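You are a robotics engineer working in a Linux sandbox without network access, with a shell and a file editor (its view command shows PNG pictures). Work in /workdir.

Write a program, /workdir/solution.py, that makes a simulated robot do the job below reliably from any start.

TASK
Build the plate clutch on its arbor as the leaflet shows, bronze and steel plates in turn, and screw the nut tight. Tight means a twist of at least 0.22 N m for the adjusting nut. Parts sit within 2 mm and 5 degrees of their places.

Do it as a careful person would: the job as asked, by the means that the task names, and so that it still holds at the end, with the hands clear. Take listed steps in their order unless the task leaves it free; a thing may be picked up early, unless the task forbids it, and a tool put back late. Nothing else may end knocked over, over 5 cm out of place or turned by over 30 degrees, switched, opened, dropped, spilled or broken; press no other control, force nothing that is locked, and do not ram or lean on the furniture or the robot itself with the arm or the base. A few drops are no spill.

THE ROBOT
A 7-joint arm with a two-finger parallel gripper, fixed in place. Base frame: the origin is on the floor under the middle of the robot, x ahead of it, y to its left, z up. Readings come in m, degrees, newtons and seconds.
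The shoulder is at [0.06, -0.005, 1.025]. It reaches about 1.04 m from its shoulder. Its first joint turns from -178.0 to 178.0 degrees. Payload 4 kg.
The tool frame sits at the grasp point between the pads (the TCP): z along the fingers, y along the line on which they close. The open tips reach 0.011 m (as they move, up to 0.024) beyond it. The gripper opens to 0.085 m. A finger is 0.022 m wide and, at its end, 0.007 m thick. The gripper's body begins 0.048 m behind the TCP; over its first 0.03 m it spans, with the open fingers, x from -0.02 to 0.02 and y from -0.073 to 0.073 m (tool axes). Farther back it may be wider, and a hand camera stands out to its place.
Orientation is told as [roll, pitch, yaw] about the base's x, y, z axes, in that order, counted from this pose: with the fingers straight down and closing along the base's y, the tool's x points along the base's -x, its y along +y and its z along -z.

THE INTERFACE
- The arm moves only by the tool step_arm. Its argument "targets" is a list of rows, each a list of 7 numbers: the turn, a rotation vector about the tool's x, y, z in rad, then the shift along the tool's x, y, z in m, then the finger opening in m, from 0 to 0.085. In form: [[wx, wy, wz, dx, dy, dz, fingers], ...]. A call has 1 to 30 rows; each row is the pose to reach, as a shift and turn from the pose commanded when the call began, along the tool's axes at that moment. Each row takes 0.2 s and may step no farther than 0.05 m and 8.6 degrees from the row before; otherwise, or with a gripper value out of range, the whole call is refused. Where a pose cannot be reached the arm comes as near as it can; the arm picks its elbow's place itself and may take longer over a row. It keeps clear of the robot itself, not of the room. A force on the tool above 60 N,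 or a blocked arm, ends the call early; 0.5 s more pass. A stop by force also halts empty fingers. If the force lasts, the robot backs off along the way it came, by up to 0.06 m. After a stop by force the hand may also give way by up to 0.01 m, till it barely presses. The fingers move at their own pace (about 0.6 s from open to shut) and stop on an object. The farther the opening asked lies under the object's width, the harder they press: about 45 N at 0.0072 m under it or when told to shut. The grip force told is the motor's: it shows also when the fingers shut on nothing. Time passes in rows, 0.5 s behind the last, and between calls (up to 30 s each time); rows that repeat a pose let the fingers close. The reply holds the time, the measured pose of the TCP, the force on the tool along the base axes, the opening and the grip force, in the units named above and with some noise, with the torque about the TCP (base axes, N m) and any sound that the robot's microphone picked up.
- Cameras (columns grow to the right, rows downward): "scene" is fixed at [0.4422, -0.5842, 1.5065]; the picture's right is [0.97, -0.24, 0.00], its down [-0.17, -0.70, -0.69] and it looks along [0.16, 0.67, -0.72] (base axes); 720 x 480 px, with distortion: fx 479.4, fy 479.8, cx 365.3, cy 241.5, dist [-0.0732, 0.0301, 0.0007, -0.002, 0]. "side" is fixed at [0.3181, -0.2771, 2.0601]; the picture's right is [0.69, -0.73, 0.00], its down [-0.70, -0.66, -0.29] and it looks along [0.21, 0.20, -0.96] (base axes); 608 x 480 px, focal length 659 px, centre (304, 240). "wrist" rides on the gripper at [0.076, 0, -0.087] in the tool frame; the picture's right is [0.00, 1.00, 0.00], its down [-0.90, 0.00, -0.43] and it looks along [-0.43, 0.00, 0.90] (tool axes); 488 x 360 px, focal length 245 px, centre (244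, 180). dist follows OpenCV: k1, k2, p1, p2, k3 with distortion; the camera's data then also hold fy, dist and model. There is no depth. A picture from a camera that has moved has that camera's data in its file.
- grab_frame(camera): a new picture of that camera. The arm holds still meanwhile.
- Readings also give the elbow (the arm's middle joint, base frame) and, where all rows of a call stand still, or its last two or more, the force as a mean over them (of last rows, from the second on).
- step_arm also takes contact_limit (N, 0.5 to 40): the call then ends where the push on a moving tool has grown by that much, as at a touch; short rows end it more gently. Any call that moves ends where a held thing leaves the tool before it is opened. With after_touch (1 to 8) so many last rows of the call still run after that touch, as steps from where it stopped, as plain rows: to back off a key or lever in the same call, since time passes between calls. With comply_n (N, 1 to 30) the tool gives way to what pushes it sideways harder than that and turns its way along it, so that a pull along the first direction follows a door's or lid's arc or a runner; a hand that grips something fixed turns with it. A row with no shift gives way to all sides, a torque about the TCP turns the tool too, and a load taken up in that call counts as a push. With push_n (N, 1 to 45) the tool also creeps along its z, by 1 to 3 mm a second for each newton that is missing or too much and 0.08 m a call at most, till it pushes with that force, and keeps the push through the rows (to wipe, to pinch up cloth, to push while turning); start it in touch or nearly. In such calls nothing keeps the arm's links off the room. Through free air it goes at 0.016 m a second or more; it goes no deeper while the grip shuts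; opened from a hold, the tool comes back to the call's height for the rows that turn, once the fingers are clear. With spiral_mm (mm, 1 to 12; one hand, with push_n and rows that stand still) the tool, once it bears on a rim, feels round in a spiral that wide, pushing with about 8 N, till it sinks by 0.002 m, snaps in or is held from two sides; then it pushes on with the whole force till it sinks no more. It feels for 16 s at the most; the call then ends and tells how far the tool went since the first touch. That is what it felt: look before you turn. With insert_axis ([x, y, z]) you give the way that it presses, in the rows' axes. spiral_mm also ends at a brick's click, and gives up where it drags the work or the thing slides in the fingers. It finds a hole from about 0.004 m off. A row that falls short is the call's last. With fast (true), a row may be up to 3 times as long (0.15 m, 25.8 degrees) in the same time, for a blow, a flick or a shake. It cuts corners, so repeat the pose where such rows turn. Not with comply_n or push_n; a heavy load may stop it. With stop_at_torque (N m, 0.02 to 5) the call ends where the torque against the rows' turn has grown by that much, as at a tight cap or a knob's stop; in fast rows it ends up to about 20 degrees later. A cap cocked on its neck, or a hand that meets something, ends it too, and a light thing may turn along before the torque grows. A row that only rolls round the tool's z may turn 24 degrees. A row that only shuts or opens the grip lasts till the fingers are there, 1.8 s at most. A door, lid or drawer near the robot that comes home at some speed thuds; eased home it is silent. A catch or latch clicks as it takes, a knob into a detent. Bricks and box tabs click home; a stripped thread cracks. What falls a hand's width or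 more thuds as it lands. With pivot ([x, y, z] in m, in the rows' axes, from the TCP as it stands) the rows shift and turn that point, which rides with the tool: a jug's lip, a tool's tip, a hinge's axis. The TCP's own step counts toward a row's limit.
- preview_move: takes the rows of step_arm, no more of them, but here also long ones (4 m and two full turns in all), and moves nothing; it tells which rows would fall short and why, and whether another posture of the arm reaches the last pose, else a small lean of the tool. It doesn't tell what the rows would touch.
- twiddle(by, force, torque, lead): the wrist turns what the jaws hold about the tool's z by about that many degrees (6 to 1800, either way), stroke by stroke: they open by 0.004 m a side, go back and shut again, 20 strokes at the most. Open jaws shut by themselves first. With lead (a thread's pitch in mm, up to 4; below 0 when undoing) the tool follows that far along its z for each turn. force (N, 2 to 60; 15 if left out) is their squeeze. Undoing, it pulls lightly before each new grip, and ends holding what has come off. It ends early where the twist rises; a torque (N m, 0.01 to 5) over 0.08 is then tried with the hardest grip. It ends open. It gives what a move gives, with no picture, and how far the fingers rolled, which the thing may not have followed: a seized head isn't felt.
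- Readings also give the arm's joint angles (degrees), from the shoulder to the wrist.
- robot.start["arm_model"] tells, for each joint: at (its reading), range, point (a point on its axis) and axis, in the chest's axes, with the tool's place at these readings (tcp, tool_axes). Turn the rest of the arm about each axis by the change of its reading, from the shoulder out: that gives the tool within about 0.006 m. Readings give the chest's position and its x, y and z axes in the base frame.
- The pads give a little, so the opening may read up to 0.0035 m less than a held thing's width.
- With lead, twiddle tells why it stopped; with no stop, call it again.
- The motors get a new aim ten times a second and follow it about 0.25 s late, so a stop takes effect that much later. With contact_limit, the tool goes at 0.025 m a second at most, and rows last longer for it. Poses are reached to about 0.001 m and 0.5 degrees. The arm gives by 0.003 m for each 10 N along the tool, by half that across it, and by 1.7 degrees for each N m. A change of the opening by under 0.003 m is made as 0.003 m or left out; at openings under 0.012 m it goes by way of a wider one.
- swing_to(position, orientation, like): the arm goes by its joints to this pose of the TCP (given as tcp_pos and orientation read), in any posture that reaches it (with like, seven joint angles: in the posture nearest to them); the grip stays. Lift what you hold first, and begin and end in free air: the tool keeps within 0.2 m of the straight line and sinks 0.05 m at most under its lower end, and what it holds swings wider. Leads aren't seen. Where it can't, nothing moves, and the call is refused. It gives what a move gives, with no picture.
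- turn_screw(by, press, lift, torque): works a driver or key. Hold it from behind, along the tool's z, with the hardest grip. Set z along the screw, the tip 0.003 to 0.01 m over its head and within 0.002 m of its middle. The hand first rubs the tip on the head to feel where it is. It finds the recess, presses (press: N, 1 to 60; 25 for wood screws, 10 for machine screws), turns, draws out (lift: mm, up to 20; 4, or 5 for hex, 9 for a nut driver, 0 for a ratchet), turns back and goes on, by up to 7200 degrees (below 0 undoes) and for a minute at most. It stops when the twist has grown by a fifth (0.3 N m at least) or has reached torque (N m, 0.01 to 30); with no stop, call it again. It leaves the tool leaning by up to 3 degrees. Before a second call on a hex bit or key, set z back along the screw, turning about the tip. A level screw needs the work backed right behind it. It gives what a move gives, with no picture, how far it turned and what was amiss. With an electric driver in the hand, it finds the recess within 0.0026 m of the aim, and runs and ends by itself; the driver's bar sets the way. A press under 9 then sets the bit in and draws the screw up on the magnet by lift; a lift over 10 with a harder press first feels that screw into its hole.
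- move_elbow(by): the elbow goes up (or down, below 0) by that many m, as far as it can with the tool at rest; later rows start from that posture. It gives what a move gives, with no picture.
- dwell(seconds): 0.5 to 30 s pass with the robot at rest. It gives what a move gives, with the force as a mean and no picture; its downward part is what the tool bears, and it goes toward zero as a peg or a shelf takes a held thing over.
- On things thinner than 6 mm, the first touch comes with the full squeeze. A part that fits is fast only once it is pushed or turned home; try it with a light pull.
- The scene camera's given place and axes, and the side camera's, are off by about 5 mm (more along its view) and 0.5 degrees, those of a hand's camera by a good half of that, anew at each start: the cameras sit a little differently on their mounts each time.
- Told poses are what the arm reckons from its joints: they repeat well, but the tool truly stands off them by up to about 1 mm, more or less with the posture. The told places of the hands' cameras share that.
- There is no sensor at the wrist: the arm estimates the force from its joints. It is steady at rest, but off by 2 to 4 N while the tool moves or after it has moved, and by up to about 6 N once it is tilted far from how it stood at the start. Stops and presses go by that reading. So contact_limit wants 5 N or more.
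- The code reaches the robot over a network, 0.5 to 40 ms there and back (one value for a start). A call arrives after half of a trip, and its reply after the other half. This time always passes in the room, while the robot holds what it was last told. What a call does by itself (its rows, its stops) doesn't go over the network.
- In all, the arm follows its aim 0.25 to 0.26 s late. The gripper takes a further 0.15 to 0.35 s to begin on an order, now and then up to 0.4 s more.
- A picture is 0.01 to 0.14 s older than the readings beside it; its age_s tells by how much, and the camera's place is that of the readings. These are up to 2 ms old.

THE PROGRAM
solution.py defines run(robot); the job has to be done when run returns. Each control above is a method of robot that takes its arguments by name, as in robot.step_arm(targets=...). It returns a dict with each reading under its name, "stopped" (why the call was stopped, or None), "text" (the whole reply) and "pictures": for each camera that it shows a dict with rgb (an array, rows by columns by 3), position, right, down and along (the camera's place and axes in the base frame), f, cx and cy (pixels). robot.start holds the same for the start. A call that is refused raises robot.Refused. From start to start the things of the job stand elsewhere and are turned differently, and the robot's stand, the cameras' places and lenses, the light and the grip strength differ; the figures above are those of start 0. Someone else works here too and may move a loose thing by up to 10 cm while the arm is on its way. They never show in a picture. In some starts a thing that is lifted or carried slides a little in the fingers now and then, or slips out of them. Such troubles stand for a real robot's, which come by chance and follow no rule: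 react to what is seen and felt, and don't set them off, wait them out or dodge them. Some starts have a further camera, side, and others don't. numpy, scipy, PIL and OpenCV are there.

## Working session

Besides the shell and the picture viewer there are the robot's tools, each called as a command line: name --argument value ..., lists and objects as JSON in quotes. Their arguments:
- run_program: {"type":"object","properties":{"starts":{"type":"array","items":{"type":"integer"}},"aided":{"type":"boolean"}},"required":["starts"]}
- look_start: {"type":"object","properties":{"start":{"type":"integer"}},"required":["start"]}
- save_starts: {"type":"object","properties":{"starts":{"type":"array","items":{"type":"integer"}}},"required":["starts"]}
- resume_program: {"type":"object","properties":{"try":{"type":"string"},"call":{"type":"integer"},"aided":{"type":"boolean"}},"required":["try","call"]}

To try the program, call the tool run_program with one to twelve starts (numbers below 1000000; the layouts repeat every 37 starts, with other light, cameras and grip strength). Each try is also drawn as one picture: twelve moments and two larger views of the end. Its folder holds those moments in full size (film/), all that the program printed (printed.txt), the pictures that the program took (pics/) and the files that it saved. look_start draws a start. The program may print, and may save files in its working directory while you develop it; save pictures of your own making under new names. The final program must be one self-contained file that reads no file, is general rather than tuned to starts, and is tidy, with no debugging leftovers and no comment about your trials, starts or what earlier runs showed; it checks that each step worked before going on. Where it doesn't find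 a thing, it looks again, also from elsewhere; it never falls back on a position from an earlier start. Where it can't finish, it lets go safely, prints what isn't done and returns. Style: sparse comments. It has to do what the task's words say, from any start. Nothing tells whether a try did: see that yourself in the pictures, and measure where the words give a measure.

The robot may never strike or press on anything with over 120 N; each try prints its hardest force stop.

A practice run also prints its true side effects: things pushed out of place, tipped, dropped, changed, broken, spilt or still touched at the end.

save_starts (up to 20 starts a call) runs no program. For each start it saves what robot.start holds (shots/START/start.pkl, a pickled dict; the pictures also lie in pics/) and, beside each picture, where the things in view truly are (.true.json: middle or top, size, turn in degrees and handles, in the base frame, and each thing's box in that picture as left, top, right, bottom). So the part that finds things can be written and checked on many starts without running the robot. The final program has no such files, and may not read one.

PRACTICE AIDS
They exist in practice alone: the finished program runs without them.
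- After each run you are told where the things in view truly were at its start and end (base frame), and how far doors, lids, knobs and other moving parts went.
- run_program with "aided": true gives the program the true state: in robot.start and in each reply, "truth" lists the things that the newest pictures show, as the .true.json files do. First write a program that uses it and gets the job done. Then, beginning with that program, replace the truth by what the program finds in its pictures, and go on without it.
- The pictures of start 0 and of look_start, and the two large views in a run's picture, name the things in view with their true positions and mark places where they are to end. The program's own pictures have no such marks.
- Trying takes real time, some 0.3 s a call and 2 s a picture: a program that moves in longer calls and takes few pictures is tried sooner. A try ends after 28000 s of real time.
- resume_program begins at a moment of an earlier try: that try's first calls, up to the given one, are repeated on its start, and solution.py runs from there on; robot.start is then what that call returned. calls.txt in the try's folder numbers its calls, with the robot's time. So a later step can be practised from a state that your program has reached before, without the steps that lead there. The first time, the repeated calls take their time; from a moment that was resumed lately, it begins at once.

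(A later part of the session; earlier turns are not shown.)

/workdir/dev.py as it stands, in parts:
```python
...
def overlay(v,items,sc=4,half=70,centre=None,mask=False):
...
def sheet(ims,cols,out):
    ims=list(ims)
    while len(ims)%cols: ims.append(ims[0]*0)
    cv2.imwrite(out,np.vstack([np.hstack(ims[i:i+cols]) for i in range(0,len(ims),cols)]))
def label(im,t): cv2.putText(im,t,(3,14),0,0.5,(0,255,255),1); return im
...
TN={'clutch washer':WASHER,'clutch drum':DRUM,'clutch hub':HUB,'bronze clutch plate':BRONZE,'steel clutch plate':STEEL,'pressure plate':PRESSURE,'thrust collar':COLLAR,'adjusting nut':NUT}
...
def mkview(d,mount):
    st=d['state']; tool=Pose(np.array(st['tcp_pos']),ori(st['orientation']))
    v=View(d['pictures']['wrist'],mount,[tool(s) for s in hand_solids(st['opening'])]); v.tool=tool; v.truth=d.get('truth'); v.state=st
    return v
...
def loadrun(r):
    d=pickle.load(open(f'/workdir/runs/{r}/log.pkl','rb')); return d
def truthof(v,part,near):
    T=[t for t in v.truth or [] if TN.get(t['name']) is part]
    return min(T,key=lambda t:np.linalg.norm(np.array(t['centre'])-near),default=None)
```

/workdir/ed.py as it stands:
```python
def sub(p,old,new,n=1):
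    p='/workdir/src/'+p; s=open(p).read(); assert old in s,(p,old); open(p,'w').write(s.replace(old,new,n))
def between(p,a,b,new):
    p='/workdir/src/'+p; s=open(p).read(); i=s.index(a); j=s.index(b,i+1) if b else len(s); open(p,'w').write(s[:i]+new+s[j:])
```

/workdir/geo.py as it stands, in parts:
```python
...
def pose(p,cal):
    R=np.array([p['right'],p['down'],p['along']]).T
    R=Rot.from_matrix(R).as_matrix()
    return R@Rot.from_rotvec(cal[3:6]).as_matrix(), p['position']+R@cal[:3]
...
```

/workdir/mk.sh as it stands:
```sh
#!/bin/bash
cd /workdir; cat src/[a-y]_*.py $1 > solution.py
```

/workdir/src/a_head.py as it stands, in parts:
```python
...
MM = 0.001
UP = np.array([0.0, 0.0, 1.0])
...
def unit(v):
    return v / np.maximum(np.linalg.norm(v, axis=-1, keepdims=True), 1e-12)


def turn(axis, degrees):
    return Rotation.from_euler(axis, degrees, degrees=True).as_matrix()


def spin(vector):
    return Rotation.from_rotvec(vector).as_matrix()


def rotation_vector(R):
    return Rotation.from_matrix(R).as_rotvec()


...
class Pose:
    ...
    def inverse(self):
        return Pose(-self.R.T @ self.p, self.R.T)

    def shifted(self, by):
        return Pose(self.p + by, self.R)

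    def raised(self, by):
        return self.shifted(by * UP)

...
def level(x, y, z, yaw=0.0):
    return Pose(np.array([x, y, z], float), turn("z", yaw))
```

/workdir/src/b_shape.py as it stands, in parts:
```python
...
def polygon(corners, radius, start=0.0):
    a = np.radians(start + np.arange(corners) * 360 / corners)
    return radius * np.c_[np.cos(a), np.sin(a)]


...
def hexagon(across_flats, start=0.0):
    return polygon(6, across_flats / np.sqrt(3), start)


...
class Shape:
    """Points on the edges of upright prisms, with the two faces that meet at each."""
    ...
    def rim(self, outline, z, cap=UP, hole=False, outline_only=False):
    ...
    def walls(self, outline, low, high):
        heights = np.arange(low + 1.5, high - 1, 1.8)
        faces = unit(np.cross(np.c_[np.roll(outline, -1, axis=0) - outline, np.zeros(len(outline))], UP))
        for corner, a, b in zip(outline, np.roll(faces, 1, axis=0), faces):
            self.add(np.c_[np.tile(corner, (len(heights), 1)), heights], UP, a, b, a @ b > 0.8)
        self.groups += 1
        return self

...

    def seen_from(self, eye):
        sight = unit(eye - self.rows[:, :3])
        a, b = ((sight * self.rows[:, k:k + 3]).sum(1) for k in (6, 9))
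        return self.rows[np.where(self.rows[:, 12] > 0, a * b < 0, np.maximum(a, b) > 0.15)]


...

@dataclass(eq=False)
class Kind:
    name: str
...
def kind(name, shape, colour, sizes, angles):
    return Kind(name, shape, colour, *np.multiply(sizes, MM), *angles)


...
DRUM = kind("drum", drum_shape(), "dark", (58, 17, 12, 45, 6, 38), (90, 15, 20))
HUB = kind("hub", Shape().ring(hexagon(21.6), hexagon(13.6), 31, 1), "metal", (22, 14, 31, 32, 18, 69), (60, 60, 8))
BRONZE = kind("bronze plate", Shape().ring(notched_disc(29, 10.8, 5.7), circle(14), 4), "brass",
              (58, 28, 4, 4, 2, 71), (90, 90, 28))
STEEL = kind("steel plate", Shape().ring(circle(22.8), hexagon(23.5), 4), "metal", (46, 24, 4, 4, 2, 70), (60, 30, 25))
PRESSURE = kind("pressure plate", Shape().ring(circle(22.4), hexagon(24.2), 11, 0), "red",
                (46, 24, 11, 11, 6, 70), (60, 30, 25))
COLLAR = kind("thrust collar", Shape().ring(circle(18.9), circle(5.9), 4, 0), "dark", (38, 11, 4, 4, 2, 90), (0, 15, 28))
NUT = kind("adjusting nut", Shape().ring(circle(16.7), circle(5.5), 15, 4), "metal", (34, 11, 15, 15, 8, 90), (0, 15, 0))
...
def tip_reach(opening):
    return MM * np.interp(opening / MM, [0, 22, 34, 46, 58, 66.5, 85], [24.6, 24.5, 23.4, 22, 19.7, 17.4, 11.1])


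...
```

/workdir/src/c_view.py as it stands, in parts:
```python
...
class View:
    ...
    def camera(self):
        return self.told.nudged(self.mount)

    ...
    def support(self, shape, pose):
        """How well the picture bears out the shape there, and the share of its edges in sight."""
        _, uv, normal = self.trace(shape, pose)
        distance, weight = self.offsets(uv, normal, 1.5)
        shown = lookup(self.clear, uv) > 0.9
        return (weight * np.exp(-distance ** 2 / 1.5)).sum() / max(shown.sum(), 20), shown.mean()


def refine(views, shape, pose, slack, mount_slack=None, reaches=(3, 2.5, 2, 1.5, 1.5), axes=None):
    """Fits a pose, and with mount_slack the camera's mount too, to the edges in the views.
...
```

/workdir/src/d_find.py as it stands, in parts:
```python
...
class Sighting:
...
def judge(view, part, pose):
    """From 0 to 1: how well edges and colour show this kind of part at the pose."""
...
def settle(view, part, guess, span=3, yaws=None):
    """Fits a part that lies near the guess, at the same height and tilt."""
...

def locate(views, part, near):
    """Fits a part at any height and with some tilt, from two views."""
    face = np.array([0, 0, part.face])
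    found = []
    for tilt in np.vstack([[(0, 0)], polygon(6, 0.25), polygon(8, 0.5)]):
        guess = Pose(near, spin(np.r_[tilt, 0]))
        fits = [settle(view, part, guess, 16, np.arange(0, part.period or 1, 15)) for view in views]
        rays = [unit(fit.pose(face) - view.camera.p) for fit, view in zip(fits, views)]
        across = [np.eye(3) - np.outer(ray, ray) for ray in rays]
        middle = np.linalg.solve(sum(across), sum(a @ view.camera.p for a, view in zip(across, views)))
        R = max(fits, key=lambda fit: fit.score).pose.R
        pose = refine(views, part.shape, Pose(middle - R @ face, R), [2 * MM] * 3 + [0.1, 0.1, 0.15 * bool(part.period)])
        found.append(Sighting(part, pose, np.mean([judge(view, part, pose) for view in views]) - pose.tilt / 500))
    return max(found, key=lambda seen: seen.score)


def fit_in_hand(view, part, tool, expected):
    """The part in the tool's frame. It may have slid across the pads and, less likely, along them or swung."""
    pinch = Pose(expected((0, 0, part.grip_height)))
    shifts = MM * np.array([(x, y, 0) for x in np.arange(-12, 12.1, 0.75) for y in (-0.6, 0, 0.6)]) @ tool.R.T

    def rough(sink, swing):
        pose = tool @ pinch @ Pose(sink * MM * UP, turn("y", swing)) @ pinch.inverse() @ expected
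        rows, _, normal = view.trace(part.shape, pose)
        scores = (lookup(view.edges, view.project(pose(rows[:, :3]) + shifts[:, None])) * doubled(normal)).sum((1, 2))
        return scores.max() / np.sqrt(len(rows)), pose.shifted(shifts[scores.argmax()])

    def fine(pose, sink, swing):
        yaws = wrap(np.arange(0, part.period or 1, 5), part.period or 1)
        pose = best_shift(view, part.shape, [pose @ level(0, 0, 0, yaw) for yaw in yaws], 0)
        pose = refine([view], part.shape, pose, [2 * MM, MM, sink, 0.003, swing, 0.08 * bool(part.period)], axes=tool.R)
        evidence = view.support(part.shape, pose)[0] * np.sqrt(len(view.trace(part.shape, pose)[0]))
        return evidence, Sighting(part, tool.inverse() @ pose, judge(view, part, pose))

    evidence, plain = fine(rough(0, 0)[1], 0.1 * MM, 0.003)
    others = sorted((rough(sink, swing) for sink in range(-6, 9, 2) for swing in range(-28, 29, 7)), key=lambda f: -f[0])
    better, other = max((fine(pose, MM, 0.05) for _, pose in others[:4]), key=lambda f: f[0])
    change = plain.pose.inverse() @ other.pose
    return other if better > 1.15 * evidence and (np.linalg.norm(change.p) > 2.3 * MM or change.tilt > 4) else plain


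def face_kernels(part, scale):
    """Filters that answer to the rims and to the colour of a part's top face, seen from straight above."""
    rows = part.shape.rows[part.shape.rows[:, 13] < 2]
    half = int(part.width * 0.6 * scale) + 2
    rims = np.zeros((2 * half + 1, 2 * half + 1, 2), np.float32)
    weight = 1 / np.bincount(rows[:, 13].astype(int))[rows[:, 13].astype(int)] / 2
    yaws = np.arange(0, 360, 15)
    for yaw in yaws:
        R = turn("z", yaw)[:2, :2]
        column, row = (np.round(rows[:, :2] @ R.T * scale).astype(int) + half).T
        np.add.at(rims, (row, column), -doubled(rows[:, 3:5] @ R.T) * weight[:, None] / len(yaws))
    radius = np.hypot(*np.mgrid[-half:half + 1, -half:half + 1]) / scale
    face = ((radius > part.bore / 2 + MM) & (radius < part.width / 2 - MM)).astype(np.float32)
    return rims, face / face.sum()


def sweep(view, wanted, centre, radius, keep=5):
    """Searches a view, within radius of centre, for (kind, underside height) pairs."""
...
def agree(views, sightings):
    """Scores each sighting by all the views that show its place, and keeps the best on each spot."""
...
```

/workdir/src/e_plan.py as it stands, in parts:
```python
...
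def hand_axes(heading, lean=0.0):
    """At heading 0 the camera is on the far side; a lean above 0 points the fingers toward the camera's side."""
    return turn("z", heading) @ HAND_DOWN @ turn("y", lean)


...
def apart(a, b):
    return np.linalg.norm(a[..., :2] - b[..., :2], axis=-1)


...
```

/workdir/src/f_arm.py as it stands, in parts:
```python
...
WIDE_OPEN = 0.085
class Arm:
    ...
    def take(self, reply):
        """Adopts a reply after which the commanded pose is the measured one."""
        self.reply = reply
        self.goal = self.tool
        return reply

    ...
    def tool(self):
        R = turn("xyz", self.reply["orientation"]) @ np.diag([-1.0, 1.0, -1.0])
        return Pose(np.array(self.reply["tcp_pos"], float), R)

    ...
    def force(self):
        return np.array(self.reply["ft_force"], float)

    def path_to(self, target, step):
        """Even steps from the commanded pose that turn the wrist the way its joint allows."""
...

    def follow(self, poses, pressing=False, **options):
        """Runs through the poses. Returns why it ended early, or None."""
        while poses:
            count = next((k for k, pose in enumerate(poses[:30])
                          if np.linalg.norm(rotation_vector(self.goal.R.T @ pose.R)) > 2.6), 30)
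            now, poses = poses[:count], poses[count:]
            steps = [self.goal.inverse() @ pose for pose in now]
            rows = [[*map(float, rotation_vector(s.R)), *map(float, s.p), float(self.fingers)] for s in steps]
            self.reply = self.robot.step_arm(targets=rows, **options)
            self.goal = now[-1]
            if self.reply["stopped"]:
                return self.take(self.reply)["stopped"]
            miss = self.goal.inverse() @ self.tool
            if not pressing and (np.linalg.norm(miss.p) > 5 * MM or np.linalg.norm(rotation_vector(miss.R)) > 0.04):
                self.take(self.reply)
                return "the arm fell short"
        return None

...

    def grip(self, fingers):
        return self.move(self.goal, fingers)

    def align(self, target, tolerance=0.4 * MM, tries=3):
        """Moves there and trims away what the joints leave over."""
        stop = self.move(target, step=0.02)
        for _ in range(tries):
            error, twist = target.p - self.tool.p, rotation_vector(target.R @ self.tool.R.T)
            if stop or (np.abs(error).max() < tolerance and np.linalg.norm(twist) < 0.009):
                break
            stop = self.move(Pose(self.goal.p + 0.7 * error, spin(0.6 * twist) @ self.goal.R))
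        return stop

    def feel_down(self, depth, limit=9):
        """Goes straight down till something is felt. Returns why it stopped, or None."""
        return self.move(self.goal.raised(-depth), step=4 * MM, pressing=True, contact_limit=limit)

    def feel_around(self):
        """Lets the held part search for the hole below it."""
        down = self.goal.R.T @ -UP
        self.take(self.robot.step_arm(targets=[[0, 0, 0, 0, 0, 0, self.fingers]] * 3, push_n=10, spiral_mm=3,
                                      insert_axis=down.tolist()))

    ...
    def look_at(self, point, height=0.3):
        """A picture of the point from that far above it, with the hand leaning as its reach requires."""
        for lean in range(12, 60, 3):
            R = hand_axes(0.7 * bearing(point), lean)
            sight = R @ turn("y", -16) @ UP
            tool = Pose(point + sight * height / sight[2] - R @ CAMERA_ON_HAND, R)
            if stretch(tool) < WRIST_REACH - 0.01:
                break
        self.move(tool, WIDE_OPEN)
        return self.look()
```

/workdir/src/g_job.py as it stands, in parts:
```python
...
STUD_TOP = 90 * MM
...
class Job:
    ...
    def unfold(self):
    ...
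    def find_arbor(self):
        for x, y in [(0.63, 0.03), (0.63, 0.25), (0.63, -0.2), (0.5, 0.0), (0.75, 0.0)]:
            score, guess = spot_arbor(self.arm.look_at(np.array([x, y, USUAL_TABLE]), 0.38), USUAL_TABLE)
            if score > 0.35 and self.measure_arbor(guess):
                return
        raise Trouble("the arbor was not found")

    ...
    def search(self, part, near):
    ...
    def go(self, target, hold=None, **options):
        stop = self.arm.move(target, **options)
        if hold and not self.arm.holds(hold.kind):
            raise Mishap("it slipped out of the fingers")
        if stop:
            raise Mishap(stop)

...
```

```bash
cd /workdir && cat > e1.py <<'E'
exec(open('ed.py').read())
between('f_arm.py','    def follow(','    def grip(','''    def follow(self, poses, **options):
        """Runs through the poses. Returns why it ended early, or None."""
        while poses:
            count = next((k for k, pose in enumerate(poses[:30])
                          if np.linalg.norm(rotation_vector(self.goal.R.T @ pose.R)) > 2.6), 30)
            now, poses = poses[:count], poses[count:]
            steps = [self.goal.inverse() @ pose for pose in now]
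            rows = [[*map(float, rotation_vector(s.R)), *map(float, s.p), float(self.fingers)] for s in steps]
            self.reply = self.robot.step_arm(targets=rows, **options)
            self.goal = now[-1]
            if self.reply["stopped"] or "out of reach" in self.reply["text"]:
                return self.take(self.reply)["stopped"] or "the arm fell short"
        return None

    def move(self, target, fingers=None, step=0.04, **options):
        if fingers is not None:
            self.fingers = min(fingers, WIDE_OPEN)
        return self.follow(self.path_to(target, step), **options)

    def reach(self, target, fingers=None, step=0.04):
        """A move that ends in free air, where the tool has to arrive."""
        for _ in range(2):
            stop = self.move(target, fingers, step)
            miss = target.inverse() @ self.tool
            if stop or (np.linalg.norm(miss.p) < 4 * MM and np.linalg.norm(rotation_vector(miss.R)) < 0.04):
                return stop
            self.take(self.reply)
        return "the arm fell short"

''')
between('f_arm.py','    def align(','    def feel_around(','''    def trimmed(self, target):
        """The aim that takes away most of what the joints have left over."""
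        twist = rotation_vector(target.R @ self.tool.R.T)
        return Pose(self.goal.p + 0.7 * (target.p - self.tool.p), spin(0.6 * twist) @ self.goal.R)

    def align(self, target, tries=2):
        stop = self.move(target, step=0.02)
        for _ in range(tries):
            miss = target.inverse() @ self.tool
            if stop or (abs(miss.p).max() < 0.4 * MM and np.linalg.norm(rotation_vector(miss.R)) < 0.009):
                break
            stop = self.move(self.trimmed(target))
        return stop

    def feel_down(self, depth, limit=9):
        """Goes straight down till something is felt. Returns why it stopped, or None."""
        return self.move(self.goal.raised(-depth), step=4 * MM, contact_limit=limit)

    def sink(self, target):
        """Feels down to the target in ever shorter legs, each of which steers back onto its upright line."""
        for height in MM * np.array([30, 10, 6, 3, 1.2, 0]):
            aim = self.trimmed(target)
            aim.p[2] = target.p[2] + height
            if aim.p[2] < self.goal.p[2]:
                stop = self.move(aim, step=4 * MM, contact_limit=9)
                if stop:
                    return stop
        return None

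''')
sub('f_arm.py','        self.move(tool, WIDE_OPEN)\n','        self.reach(tool, WIDE_OPEN)\n')
s=open('src/g_job.py').read().replace(', pressing=True',''); open('src/g_job.py','w').write(s)
sub('g_job.py','stop = self.arm.move(target, **options)','stop = self.arm.reach(target, **options)')
E
python3 e1.py
cat > tail_t.py <<'E'

def run(robot):
    job = Job(robot); arm = job.arm
    job.unfold(); job.find_arbor(); A = job.arbor
    print('arbor', np.round(A.p*1000,2), np.round(arm.mount*1000,2))
    for h, off in ((0, .8), (0, -.8), (90, .8), (90, -.8), (-90, 0)):
        R = hand_axes(h); p = A.raised(STUD_TOP - 9*MM + tip_reach(.01)).p + R[:,1]*off*MM
        arm.reach(Pose(p, R).raised(.02), 0.024)
        arm.align(Pose(p, R), tries=0)
        out = []
        for k in range(3):
            out.append(np.round((arm.tool.p - A.p)[:2]*1000, 1).tolist())
            arm.grip(0.0); out.append('G%s F%s o%.1f' % (np.round((arm.tool.p - A.p)[:2]*1000, 1).tolist(), arm.force[:2].tolist(), arm.reply['opening']*1000))
            t = arm.tool
            arm.move(arm.goal.shifted(R[:,1]*((t.p-arm.goal.p)@R[:,1])), 0.02)
        print(h, off, *out)
        arm.move(arm.goal.raised(.02))
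E
./mk.sh tail_t.py
```

```text
(no output)
```

run_program --starts '[6,9,11]' --aided true

```text
start 6: the program ran to its end; ended at 86 s after 65 calls; force stops 0; side effects: none; picture: runs/022_start6/film.png
truly, at the start (base frame, m): clutch washer middle [0.588, 0.18, 0.761], turned -90.0 degrees; clutch drum middle [0.564, -0.002, 0.762], turned 68.0 degrees; clutch hub middle [0.551, -0.106, 0.756], turned 122.0 degrees; bronze clutch plate middle [0.68, 0.2, 0.761], turned -90.0 degrees; steel clutch plate middle [0.68, -0.29, 0.761], turned -73.0 degrees; bronze clutch plate middle [0.68, 0.108, 0.761], turned -68.0 degrees; steel clutch plate middle [0.68, -0.375, 0.761], turned -39.0 degrees; bronze clutch plate middle [0.772, 0.2, 0.761], turned -46.0 degrees; steel clutch plate middle [0.77, -0.29, 0.761], turned -5.0 degrees; bronze clutch plate middle [0.772, 0.108, 0.761], turned -24.0 degrees; pressure plate middle [0.622, -0.397, 0.745], turned -72.0 degrees; thrust collar middle [0.77, -0.375, 0.761], turned -90.0 degrees; adjusting nut middle [0.728, -0.182, 0.747], turned 18.0 degrees
truly, at the end (base frame, m): clutch washer middle [0.588, 0.18, 0.761], turned -90.0 degrees; clutch drum middle [0.564, -0.002, 0.762], turned 68.0 degrees; clutch hub middle [0.551, -0.106, 0.756], turned 122.0 degrees; bronze clutch plate middle [0.68, 0.2, 0.761], turned -90.0 degrees; steel clutch plate middle [0.68, -0.29, 0.761], turned -73.0 degrees; bronze clutch plate middle [0.68, 0.108, 0.761], turned -68.0 degrees; steel clutch plate middle [0.68, -0.375, 0.761], turned -39.0 degrees; bronze clutch plate middle [0.772, 0.2, 0.761], turned -46.0 degrees; steel clutch plate middle [0.77, -0.29, 0.761], turned -5.0 degrees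; bronze clutch plate middle [0.772, 0.108, 0.761], turned -24.0 degrees; pressure plate middle [0.622, -0.397, 0.745], turned -72.0 degrees; thrust collar middle [0.77, -0.375, 0.761], turned -90.0 degrees; adjusting nut middle [0.728, -0.182, 0.747], turned 18.0 degrees; clutch leaflet middle [0.993, 0.007, 0.873], turned -107.0 degrees
arbor [724.28 -91.64 738.9 ] [ 1.41  1.24 -4.73 -0.31 -3.63  0.15]
0 0.8 [0.1, -0.6] G[0.4, 0.6] F[0.6, 1.3] o9.6 [0.4, 0.5] G[0.4, 0.5] F[0.6, -1.3] o9.6 [0.4, 0.5] G[0.4, 0.6] F[0.6, -1.2] o9.6
0 -0.8 [-0.1, 0.8] G[0.1, 0.4] F[0.7, -2.6] o9.6 [0.1, 0.4] G[0.1, 0.4] F[0.1, -1.6] o9.6 [0.1, 0.4] G[0.2, 0.4] F[-0.1, -1.9] o9.6
90 0.8 [0.3, 0.4] G[0.1, 0.3] F[0.4, -1.4] o9.6 [0.1, 0.3] G[0.2, 0.3] F[1.3, -1.4] o9.6 [0.1, 0.3] G[0.2, 0.3] F[0.5, -1.2] o9.6
90 -0.8 [-0.8, -0.5] G[0.3, -0.6] F[2.8, -0.2] o9.6 [0.3, -0.6] G[0.4, 0.1] F[0.8, -0.5] o9.6 [0.3, 0.1] G[0.4, 0.1] F[0.0, -0.3] o9.6
-90 0 [-0.2, 0.7] G[0.2, 0.5] F[1.8, -1.2] o9.6 [0.1, 0.5] G[0.2, 0.5] F[0.3, -1.5] o9.6 [0.2, 0.5] G[0.2, 0.5] F[0.8, -0.8] o9.6

start 9: the program ran to its end; ended at 86 s after 65 calls; force stops 0; side effects: none; picture: runs/022_start9/film.png
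truly, at the start (base frame, m): clutch washer middle [0.538, 0.23, 0.761], turned -90.0 degrees; clutch drum middle [0.787, -0.043, 0.762], turned 67.0 degrees; clutch hub middle [0.586, 0.038, 0.756], turned -39.0 degrees; bronze clutch plate middle [0.63, 0.25, 0.761], turned -90.0 degrees; steel clutch plate middle [0.63, -0.24, 0.761], turned -73.0 degrees; bronze clutch plate middle [0.63, 0.158, 0.761], turned -68.0 degrees; steel clutch plate middle [0.63, -0.325, 0.761], turned -39.0 degrees; bronze clutch plate middle [0.722, 0.25, 0.761], turned -46.0 degrees; steel clutch plate middle [0.72, -0.24, 0.761], turned -5.0 degrees; bronze clutch plate middle [0.722, 0.158, 0.761], turned -24.0 degrees; pressure plate middle [0.641, -0.124, 0.745], turned -60.0 degrees; thrust collar middle [0.72, -0.325, 0.761], turned -90.0 degrees; adjusting nut middle [0.528, -0.336, 0.747], turned 6.0 degrees
truly, at the end (base frame, m): clutch washer middle [0.538, 0.23, 0.761], turned -90.0 degrees; clutch drum middle [0.787, -0.043, 0.762], turned 67.0 degrees; clutch hub middle [0.586, 0.038, 0.756], turned -39.0 degrees; bronze clutch plate middle [0.63, 0.25, 0.761], turned -90.0 degrees; steel clutch plate middle [0.63, -0.24, 0.761], turned -73.0 degrees; bronze clutch plate middle [0.63, 0.158, 0.761], turned -68.0 degrees; steel clutch plate middle [0.63, -0.325, 0.761], turned -39.0 degrees; bronze clutch plate middle [0.722, 0.25, 0.761], turned -46.0 degrees; steel clutch plate middle [0.72, -0.24, 0.761], turned -5.0 degrees; bronze clutch plate middle [0.722, 0.158, 0.761], turned -24.0 degrees; pressure plate middle [0.641, -0.124, 0.745], turned -60.0 degrees; thrust collar middle [0.72, -0.325, 0.761], turned -90.0 degrees; adjusting nut middle [0.528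, -0.336, 0.747], turned 6.0 degrees; clutch leaflet middle [0.985, -0.083, 0.873], turned -100.0 degrees
arbor [674.75 -39.59 739.7 ] [-0.76 -0.39  6.7   4.14 -3.95  0.28]
0 0.8 [0.3, -0.7] G[0.2, -0.7] F[0.1, -0.6] o9.6 [0.1, -0.8] G[0.2, -0.7] F[0.2, -0.9] o9.6 [0.2, -0.7] G[0.2, -0.7] F[0.1, -1.0] o9.6
0 -0.8 [0.1, 0.8] G[-0.0, -0.5] F[-0.4, -3.0] o9.6 [1.1, -0.3] G[1.1, -0.6] F[0.3, -1.4] o9.6 [1.1, -0.6] G[1.1, -0.6] F[0.4, -0.7] o9.6
90 0.8 [1.2, 0.3] G[0.5, 0.2] F[-1.9, -2.8] o9.6 [1.2, 0.3] G[0.8, 0.5] F[-0.9, -2.2] o9.6 [1.3, 0.5] G[0.8, 0.5] F[-1.3, -2.3] o9.6
90 -0.8 [-0.3, -0.0] G[0.6, -0.2] F[2.7, -2.0] o9.6 [1.2, 0.4] G[0.7, 0.4] F[-1.1, -2.1] o9.6 [0.7, 0.5] G[0.7, 0.8] F[-0.3, -2.6] o9.6
-90 0 [0.3, -0.1] G[0.5, -0.0] F[2.1, -5.2] o9.6 [1.1, 0.1] G[0.6, 0.3] F[-1.6, -4.9] o9.6 [1.0, 0.3] G[0.6, 0.4] F[-1.2, -4.8] o9.6

start 11: the program ran to its end; ended at 85 s after 65 calls; force stops 0; side effects: none; picture: runs/022_start11/film.png
truly, at the start (base frame, m): clutch washer middle [0.538, 0.18, 0.761], turned -90.0 degrees; clutch drum middle [0.541, -0.162, 0.762], turned -122.0 degrees; clutch hub middle [0.621, 0.031, 0.756], turned 178.0 degrees; bronze clutch plate middle [0.63, 0.2, 0.761], turned -90.0 degrees; steel clutch plate middle [0.63, -0.29, 0.761], turned -73.0 degrees; bronze clutch plate middle [0.63, 0.108, 0.761], turned -68.0 degrees; steel clutch plate middle [0.63, -0.375, 0.761], turned -39.0 degrees; bronze clutch plate middle [0.722, 0.2, 0.761], turned -46.0 degrees; steel clutch plate middle [0.72, -0.29, 0.761], turned -5.0 degrees; bronze clutch plate middle [0.722, 0.108, 0.761], turned -24.0 degrees; pressure plate middle [0.498, -0.046, 0.745], turned -47.0 degrees; thrust collar middle [0.72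, -0.375, 0.761], turned -90.0 degrees; adjusting nut middle [0.548, -0.265, 0.747], turned 159.0 degrees
truly, at the end (base frame, m): clutch washer middle [0.538, 0.18, 0.761], turned -90.0 degrees; clutch drum middle [0.541, -0.162, 0.762], turned -122.0 degrees; clutch hub middle [0.621, 0.031, 0.756], turned 178.0 degrees; bronze clutch plate middle [0.63, 0.2, 0.761], turned -90.0 degrees; steel clutch plate middle [0.63, -0.29, 0.761], turned -73.0 degrees; bronze clutch plate middle [0.63, 0.108, 0.761], turned -68.0 degrees; steel clutch plate middle [0.63, -0.375, 0.761], turned -39.0 degrees; bronze clutch plate middle [0.722, 0.2, 0.761], turned -46.0 degrees; steel clutch plate middle [0.72, -0.29, 0.761], turned -5.0 degrees; bronze clutch plate middle [0.722, 0.108, 0.761], turned -24.0 degrees; pressure plate middle [0.498, -0.046, 0.745], turned -47.0 degrees; thrust collar middle [0.72, -0.375, 0.761], turned -90.0 degrees; adjusting nut middle [0.548, -0.265, 0.747], turned 159.0 degrees; clutch leaflet middle [0.894, -0.027, 0.873], turned -86.0 degrees
arbor [674.75 -91.1  739.4 ] [-1.82  0.29 -3.35 -1.48 -8.67 -3.18]
0 0.8 [0.5, -0.9] G[0.5, 0.4] F[0.4, 3.0] o9.6 [0.5, 0.2] G[0.5, 0.6] F[1.9, 2.7] o9.6 [0.5, 0.5] G[0.5, 0.6] F[2.1, 2.4] o9.6
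0 -0.8 [0.6, 0.4] G[0.6, 0.6] F[0.3, 1.0] o9.6 [0.6, 0.5] G[0.6, 0.6] F[0.1, 0.3] o9.6 [0.6, 0.5] G[0.6, 0.6] F[0.2, 0.5] o9.6
90 0.8 [1.4, -0.3] G[0.2, 0.0] F[-4.6, 0.9] o9.6 [0.4, -0.1] G[0.1, -0.1] F[-0.1, 2.8] o9.6 [0.3, 0.5] G[0.1, 0.4] F[0.7, 4.6] o9.6
90 -0.8 [-1.0, 0.0] G[0.3, -0.1] F[0.0, 2.5] o9.6 [0.2, 0.0] G[0.3, -0.2] F[-0.7, 1.7] o9.6 [0.8, -0.4] G[0.3, -0.4] F[-1.6, 2.0] o9.6
-90 0 [0.4, 0.0] G[0.4, 0.0] F[-0.3, 1.1] o9.6 [0.4, -0.1] G[0.4, -0.3] F[-3.9, 0.3] o9.6 [0.9, 0.0] G[0.3, 0.0] F[-1.4, 1.2] o9.6
```

```bash
cd /workdir && cat > e2.py <<'E'
exec(open('ed.py').read())
sub('f_arm.py','np.array([30, 10, 6, 3, 1.2, 0])','np.array([45, 33, 20, 10, 6, 3, 1.2, 0])')
# shapes
sub('b_shape.py','''    def seen_from(self, eye):''','''    def moved(self, pose):
        directions = self.rows[:, 3:12].reshape(-1, 3, 3) @ pose.R.T
        self.rows = np.hstack([pose(self.rows[:, :3]), directions.reshape(-1, 9), self.rows[:, 12:]])
        return self

    def seen_from(self, eye):''')
sub('b_shape.py','''@dataclass(eq=False)
class Kind:''','''def toppled_hub_shape():
    outline = hexagon(21.8, 30)
    shape = Shape().rim(outline, 15.6).rim(outline, -15.6, -UP).walls(outline, -15.6, 15.6)
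    return shape.moved(Pose(11 * MM * UP, turn("y", 90)))


@dataclass(eq=False)
class Kind:''')
sub('b_shape.py','''BRONZE = kind(''','''TOPPLED_HUB = kind("toppled hub", toppled_hub_shape(), "metal", (24, 0, 22, 22, 11, 0), (180, 180, 90))
BRONZE = kind(''')
sub('b_shape.py','(46, 24, 4, 4, 2, 70), (60, 30, 25))','(46, 24, 4, 4, 2, 70), (60, 30, 15))')
sub('b_shape.py','(46, 24, 11, 11, 6, 70), (60, 30, 25))','(46, 24, 11, 11, 6, 70), (60, 30, 15))')
between('d_find.py','def locate(','def fit_in_hand(','''def locate(views, part, near):
    """Fits a part at any height from two views; it is taken to lie flat unless a tilt fits clearly better."""
    face = np.array([0, 0, part.face])
    found = []
    for tilt in np.vstack([[(0, 0)], polygon(6, 0.2), polygon(8, 0.45)]):
        guess = Pose(near, spin(np.r_[tilt, 0]))
        fits = [settle(view, part, guess, 16, np.arange(0, part.period or 1, 10)) for view in views]
        rays = [unit(fit.pose(face) - view.camera.p) for fit, view in zip(fits, views)]
        across = [np.eye(3) - np.outer(ray, ray) for ray in rays]
        middle = np.linalg.solve(sum(across), sum(a @ view.camera.p for a, view in zip(across, views)))
        R = max(fits, key=lambda fit: fit.score).pose.R
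        slack = [2 * MM] * 3 + [0.1 * tilt.any()] * 2 + [0.15 * bool(part.period)]
        pose = refine(views, part.shape, Pose(middle - R @ face, R), slack)
        score = np.mean([judge(view, part, pose) for view in views])
        found.append(Sighting(part, pose, score - 0.08 * tilt.any() - pose.tilt / 500))
    return max(found, key=lambda seen: seen.score)


''')
E
python3 e2.py
cat > t16.py <<'E'
exec(open('dev.py').read())
import re
for r in sorted(glob.glob('runs/02[01]_start*')):
    d=None
    for l in open(r+'/log.txt'):
        m=re.search(r'EXAMINE #(\d+).*?\[([-\d., ]+)\]',l)
        if not m: continue
        d=d or loadrun(r[5:]); i=int(m[1]); near=np.array(eval(m[2]))/1000
        V=[mkview(d['pics'][k],d['mount']) for k in (i-1,i)]
        t=min([t for t in V[1].truth if t['name'] in TN],key=lambda t:np.linalg.norm(np.array(t['foot_top_z'][0]-near[2]))+apart(np.array(t['centre']),near)); part=TN[t['name']]
        s=locate(V,part,near+(.003,.002,0)); print(r[5:],i,part.name,'%.2f'%s.score,(s.pose((0,0,part.height/2))-t['centre'])*1000,'tilt %.1f'%s.pose.tilt,t['tilt'])
d=loadrun('021_start7'); A=Pose(*d['arbor']); ims=[]
for k in (20,26,32):
    V=[mkview(p,d['mount']) for p in d['pics'][k:k+6]]
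    F=[s for v in V for s in sweep(v,[(HUB,A.p[2]),(TOPPLED_HUB,A.p[2]),(NUT,A.p[2]),(DRUM,A.p[2]+.026)],A.p,.47)]
    print([(s.kind.name[:3],round(s.score,2),np.round(s.pose.p[:2]*1000).tolist(),round(s.pose.yaw)) for s in F if s.score>.3 and s.kind in (HUB,TOPPLED_HUB)])
    print([(s.kind.name[:3],round(s.score,2),np.round(s.pose.p[:2]*1000).tolist(),round(s.pose.yaw)) for s in agree(V,F)])
    for v in V:
        t=truthof(v,HUB,A.p)
        if t:
            s=settle(v,TOPPLED_HUB,level(*t['centre'][:2],A.p[2]),6)
            if v.support(TOPPLED_HUB.shape,s.pose)[1]>.8: ims.append(label(overlay(v,[(TOPPLED_HUB.shape,s.pose)],5,25,s.pose.p+(0,0,.011)),'%.2f %.2f'%(s.score,v.support(TOPPLED_HUB.shape,s.pose)[0])))
print(t); sheet(ims,5,'v/a.png')
E
python3 t16.py
```

```text
020_start0 26 hub 0.55 [-0.46  0.43 -0.66] tilt 0.0 0
020_start4 31 hub 0.60 [-0.81 -0.5  -1.55] tilt 0.0 0
021_start10 23 drum 0.61 [-0.52  0.84 -0.87] tilt 0.0 0
021_start11 23 drum 0.59 [ 0.07 -1.19 -0.23] tilt 0.0 0
021_start2 26 hub 0.59 [-0.51 -0.49 -1.03] tilt 0.0 0
021_start2 35 hub 0.58 [-0.5  -0.7  -1.32] tilt 0.0 0
021_start2 85 adjusting nut 0.82 [-0.37 -0.27 -0.57] tilt 0.0 0
021_start3 56 adjusting nut 0.84 [-0.09  1.02 -0.43] tilt 0.0 0
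021_start3 65 adjusting nut 0.84 [-0.68  0.77 -0.4 ] tilt 0.0 0
021_start6 26 hub 0.55 [-1.42 -1.27 -2.52] tilt 0.0 0
021_start6 35 hub 0.55 [-1.06 -0.77 -4.41] tilt 0.0 0
021_start8 34 bronze plate 0.70 [-0.11 -0.38 -0.56] tilt 0.0 0
021_start9 25 hub 0.40 [-0.06  0.19 -1.89] tilt 0.0 0Traceback (most recent call last):
  File "/workdir/t16.py", line 15, in <module>
    F=[s for v in V for s in sweep(v,[(HUB,A.p[2]),(TOPPLED_HUB,A.p[2]),(NUT,A.p[2]),(DRUM,A.p[2]+.026)],A.p,.47)]
                             ~~~~~^^^^^^^^^^^^^^^^^^^^^^^^^^^^^^^^^^^^^^^^^^^^^^^^^^^^^^^^^^^^^^^^^^^^^^^^^^^^^^^
  File "/workdir/src/d_find.py", line 121, in sweep
    rims, face = face_kernels(part, zoom / MM)
                 ~~~~~~~~~~~~^^^^^^^^^^^^^^^^^
  File "/workdir/src/d_find.py", line 98, in face_kernels
    np.add.at(rims, (row, column), -doubled(rows[:, 3:5] @ R.T) * weight[:, None] / len(yaws))
    ~~~~~~~~~^^^^^^^^^^^^^^^^^^^^^^^^^^^^^^^^^^^^^^^^^^^^^^^^^^^^^^^^^^^^^^^^^^^^^^^^^^^^^^^^^
IndexError: index 33 is out of bounds for axis 1 with size 33
```

View /workdir/v/a.png

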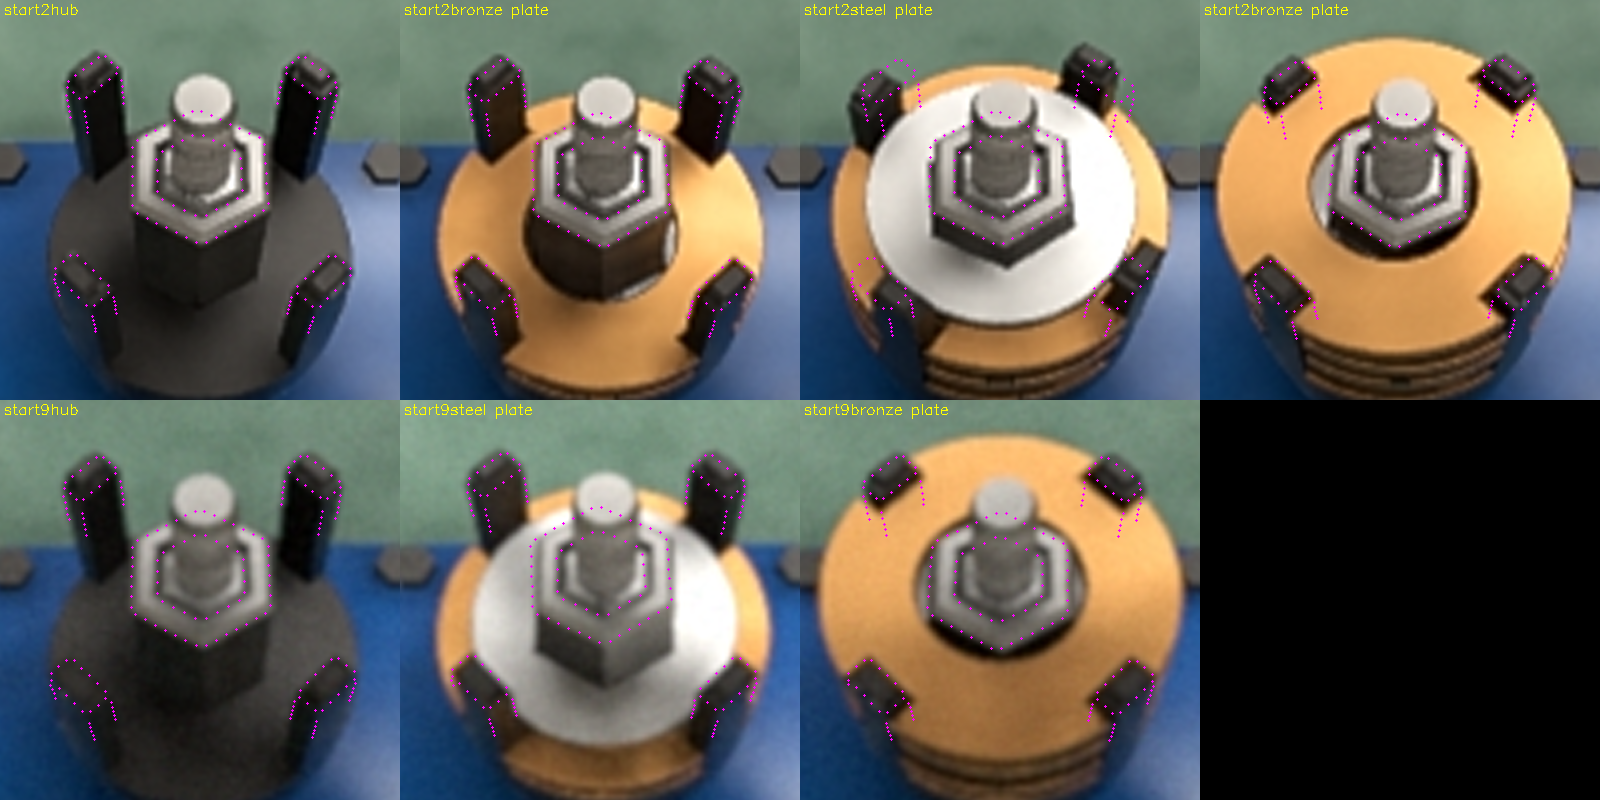

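```bash
cd /workdir && python3 - <<'E'
exec(open('ed.py').read())
sub('d_find.py','half = int(part.width * 0.6 * scale) + 2','half = int(np.hypot(*rows[:, :2].T).max() * scale) + 2')
E
sed -i 's/^for r in sorted(glob.glob(.runs\/02\[01\]_start\*.)):/for r in []:/' t16.py; python3 t16.py
```

```text
[('top', np.float64(0.3), [615.0, -56.0], 48), ('top', np.float64(0.35), [386.0, -2.0], 100), ('top', np.float64(0.36), [577.0, -135.0], 140), ('top', np.float64(0.35), [586.0, -137.0], 19), ('top', np.float64(0.69), [518.0, 29.0], 155), ('hub', np.float64(0.4), [799.0, -89.0], 34), ('hub', np.float64(0.3), [814.0, 7.0], 38), ('top', np.float64(0.36), [675.0, -134.0], 24), ('top', np.float64(0.3), [575.0, -234.0], 103), ('top', np.float64(0.31), [668.0, -147.0], 90), ('hub', np.float64(0.33), [801.0, -104.0], 37), ('top', np.float64(0.37), [801.0, -111.0], 89), ('top', np.float64(0.69), [519.0, 29.0], 154), ('hub', np.float64(0.38), [500.0, 329.0], 55), ('hub', np.float64(0.31), [672.0, 350.0], 34), ('hub', np.float64(0.36), [492.0, 328.0], -1), ('hub', np.float64(0.37), [580.0, 348.0], 5)]
[('adj', np.float64(0.85), [615.0, -60.0], 0), ('top', np.float64(0.69), [519.0, 29.0], 154), ('dru', np.float64(0.62), [626.0, 59.0], 1)]
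[('hub', np.float64(0.3), [489.0, 321.0], 51), ('top', np.float64(0.38), [514.0, 19.0], 163), ('hub', np.float64(0.32), [804.0, -90.0], 15), ('top', np.float64(0.32), [616.0, -62.0], 51), ('top', np.float64(0.4), [808.0, -88.0], 48), ('top', np.float64(0.32), [667.0, -135.0], 136), ('top', np.float64(0.34), [669.0, -147.0], 86), ('hub', np.float64(0.36), [497.0, 321.0], 10), ('top', np.float64(0.69), [519.0, 30.0], 154), ('hub', np.float64(0.32), [568.0, 432.0], 1), ('hub', np.float64(0.3), [580.0, 432.0], 59)]
[('adj', np.float64(0.84), [615.0, -60.0], 0), ('top', np.float64(0.7), [519.0, 30.0], 154), ('dru', np.float64(0.6), [625.0, 59.0], 1)]
[('top', np.float64(0.4), [513.0, 19.0], 159), ('top', np.float64(0.35), [615.0, -62.0], 20), ('top', np.float64(0.35), [573.0, -141.0], 24), ('top', np.float64(0.38), [519.0, 16.0], 157), ('hub', np.float64(0.35), [494.0, 324.0], 0), ('top', np.float64(0.35), [492.0, 325.0], 134)]
[('adj', np.float64(0.82), [615.0, -59.0], 0), ('dru', np.float64(0.6), [625.0, 60.0], 1)]
{'name': 'clutch hub', 'centre': [0.518, 0.03, 0.751], 'size': [0.022, 0.025, 0.032], 'yaw': 65.0, 'tilt': 90, 'foot_top_z': [0.74, 0.762]}
```

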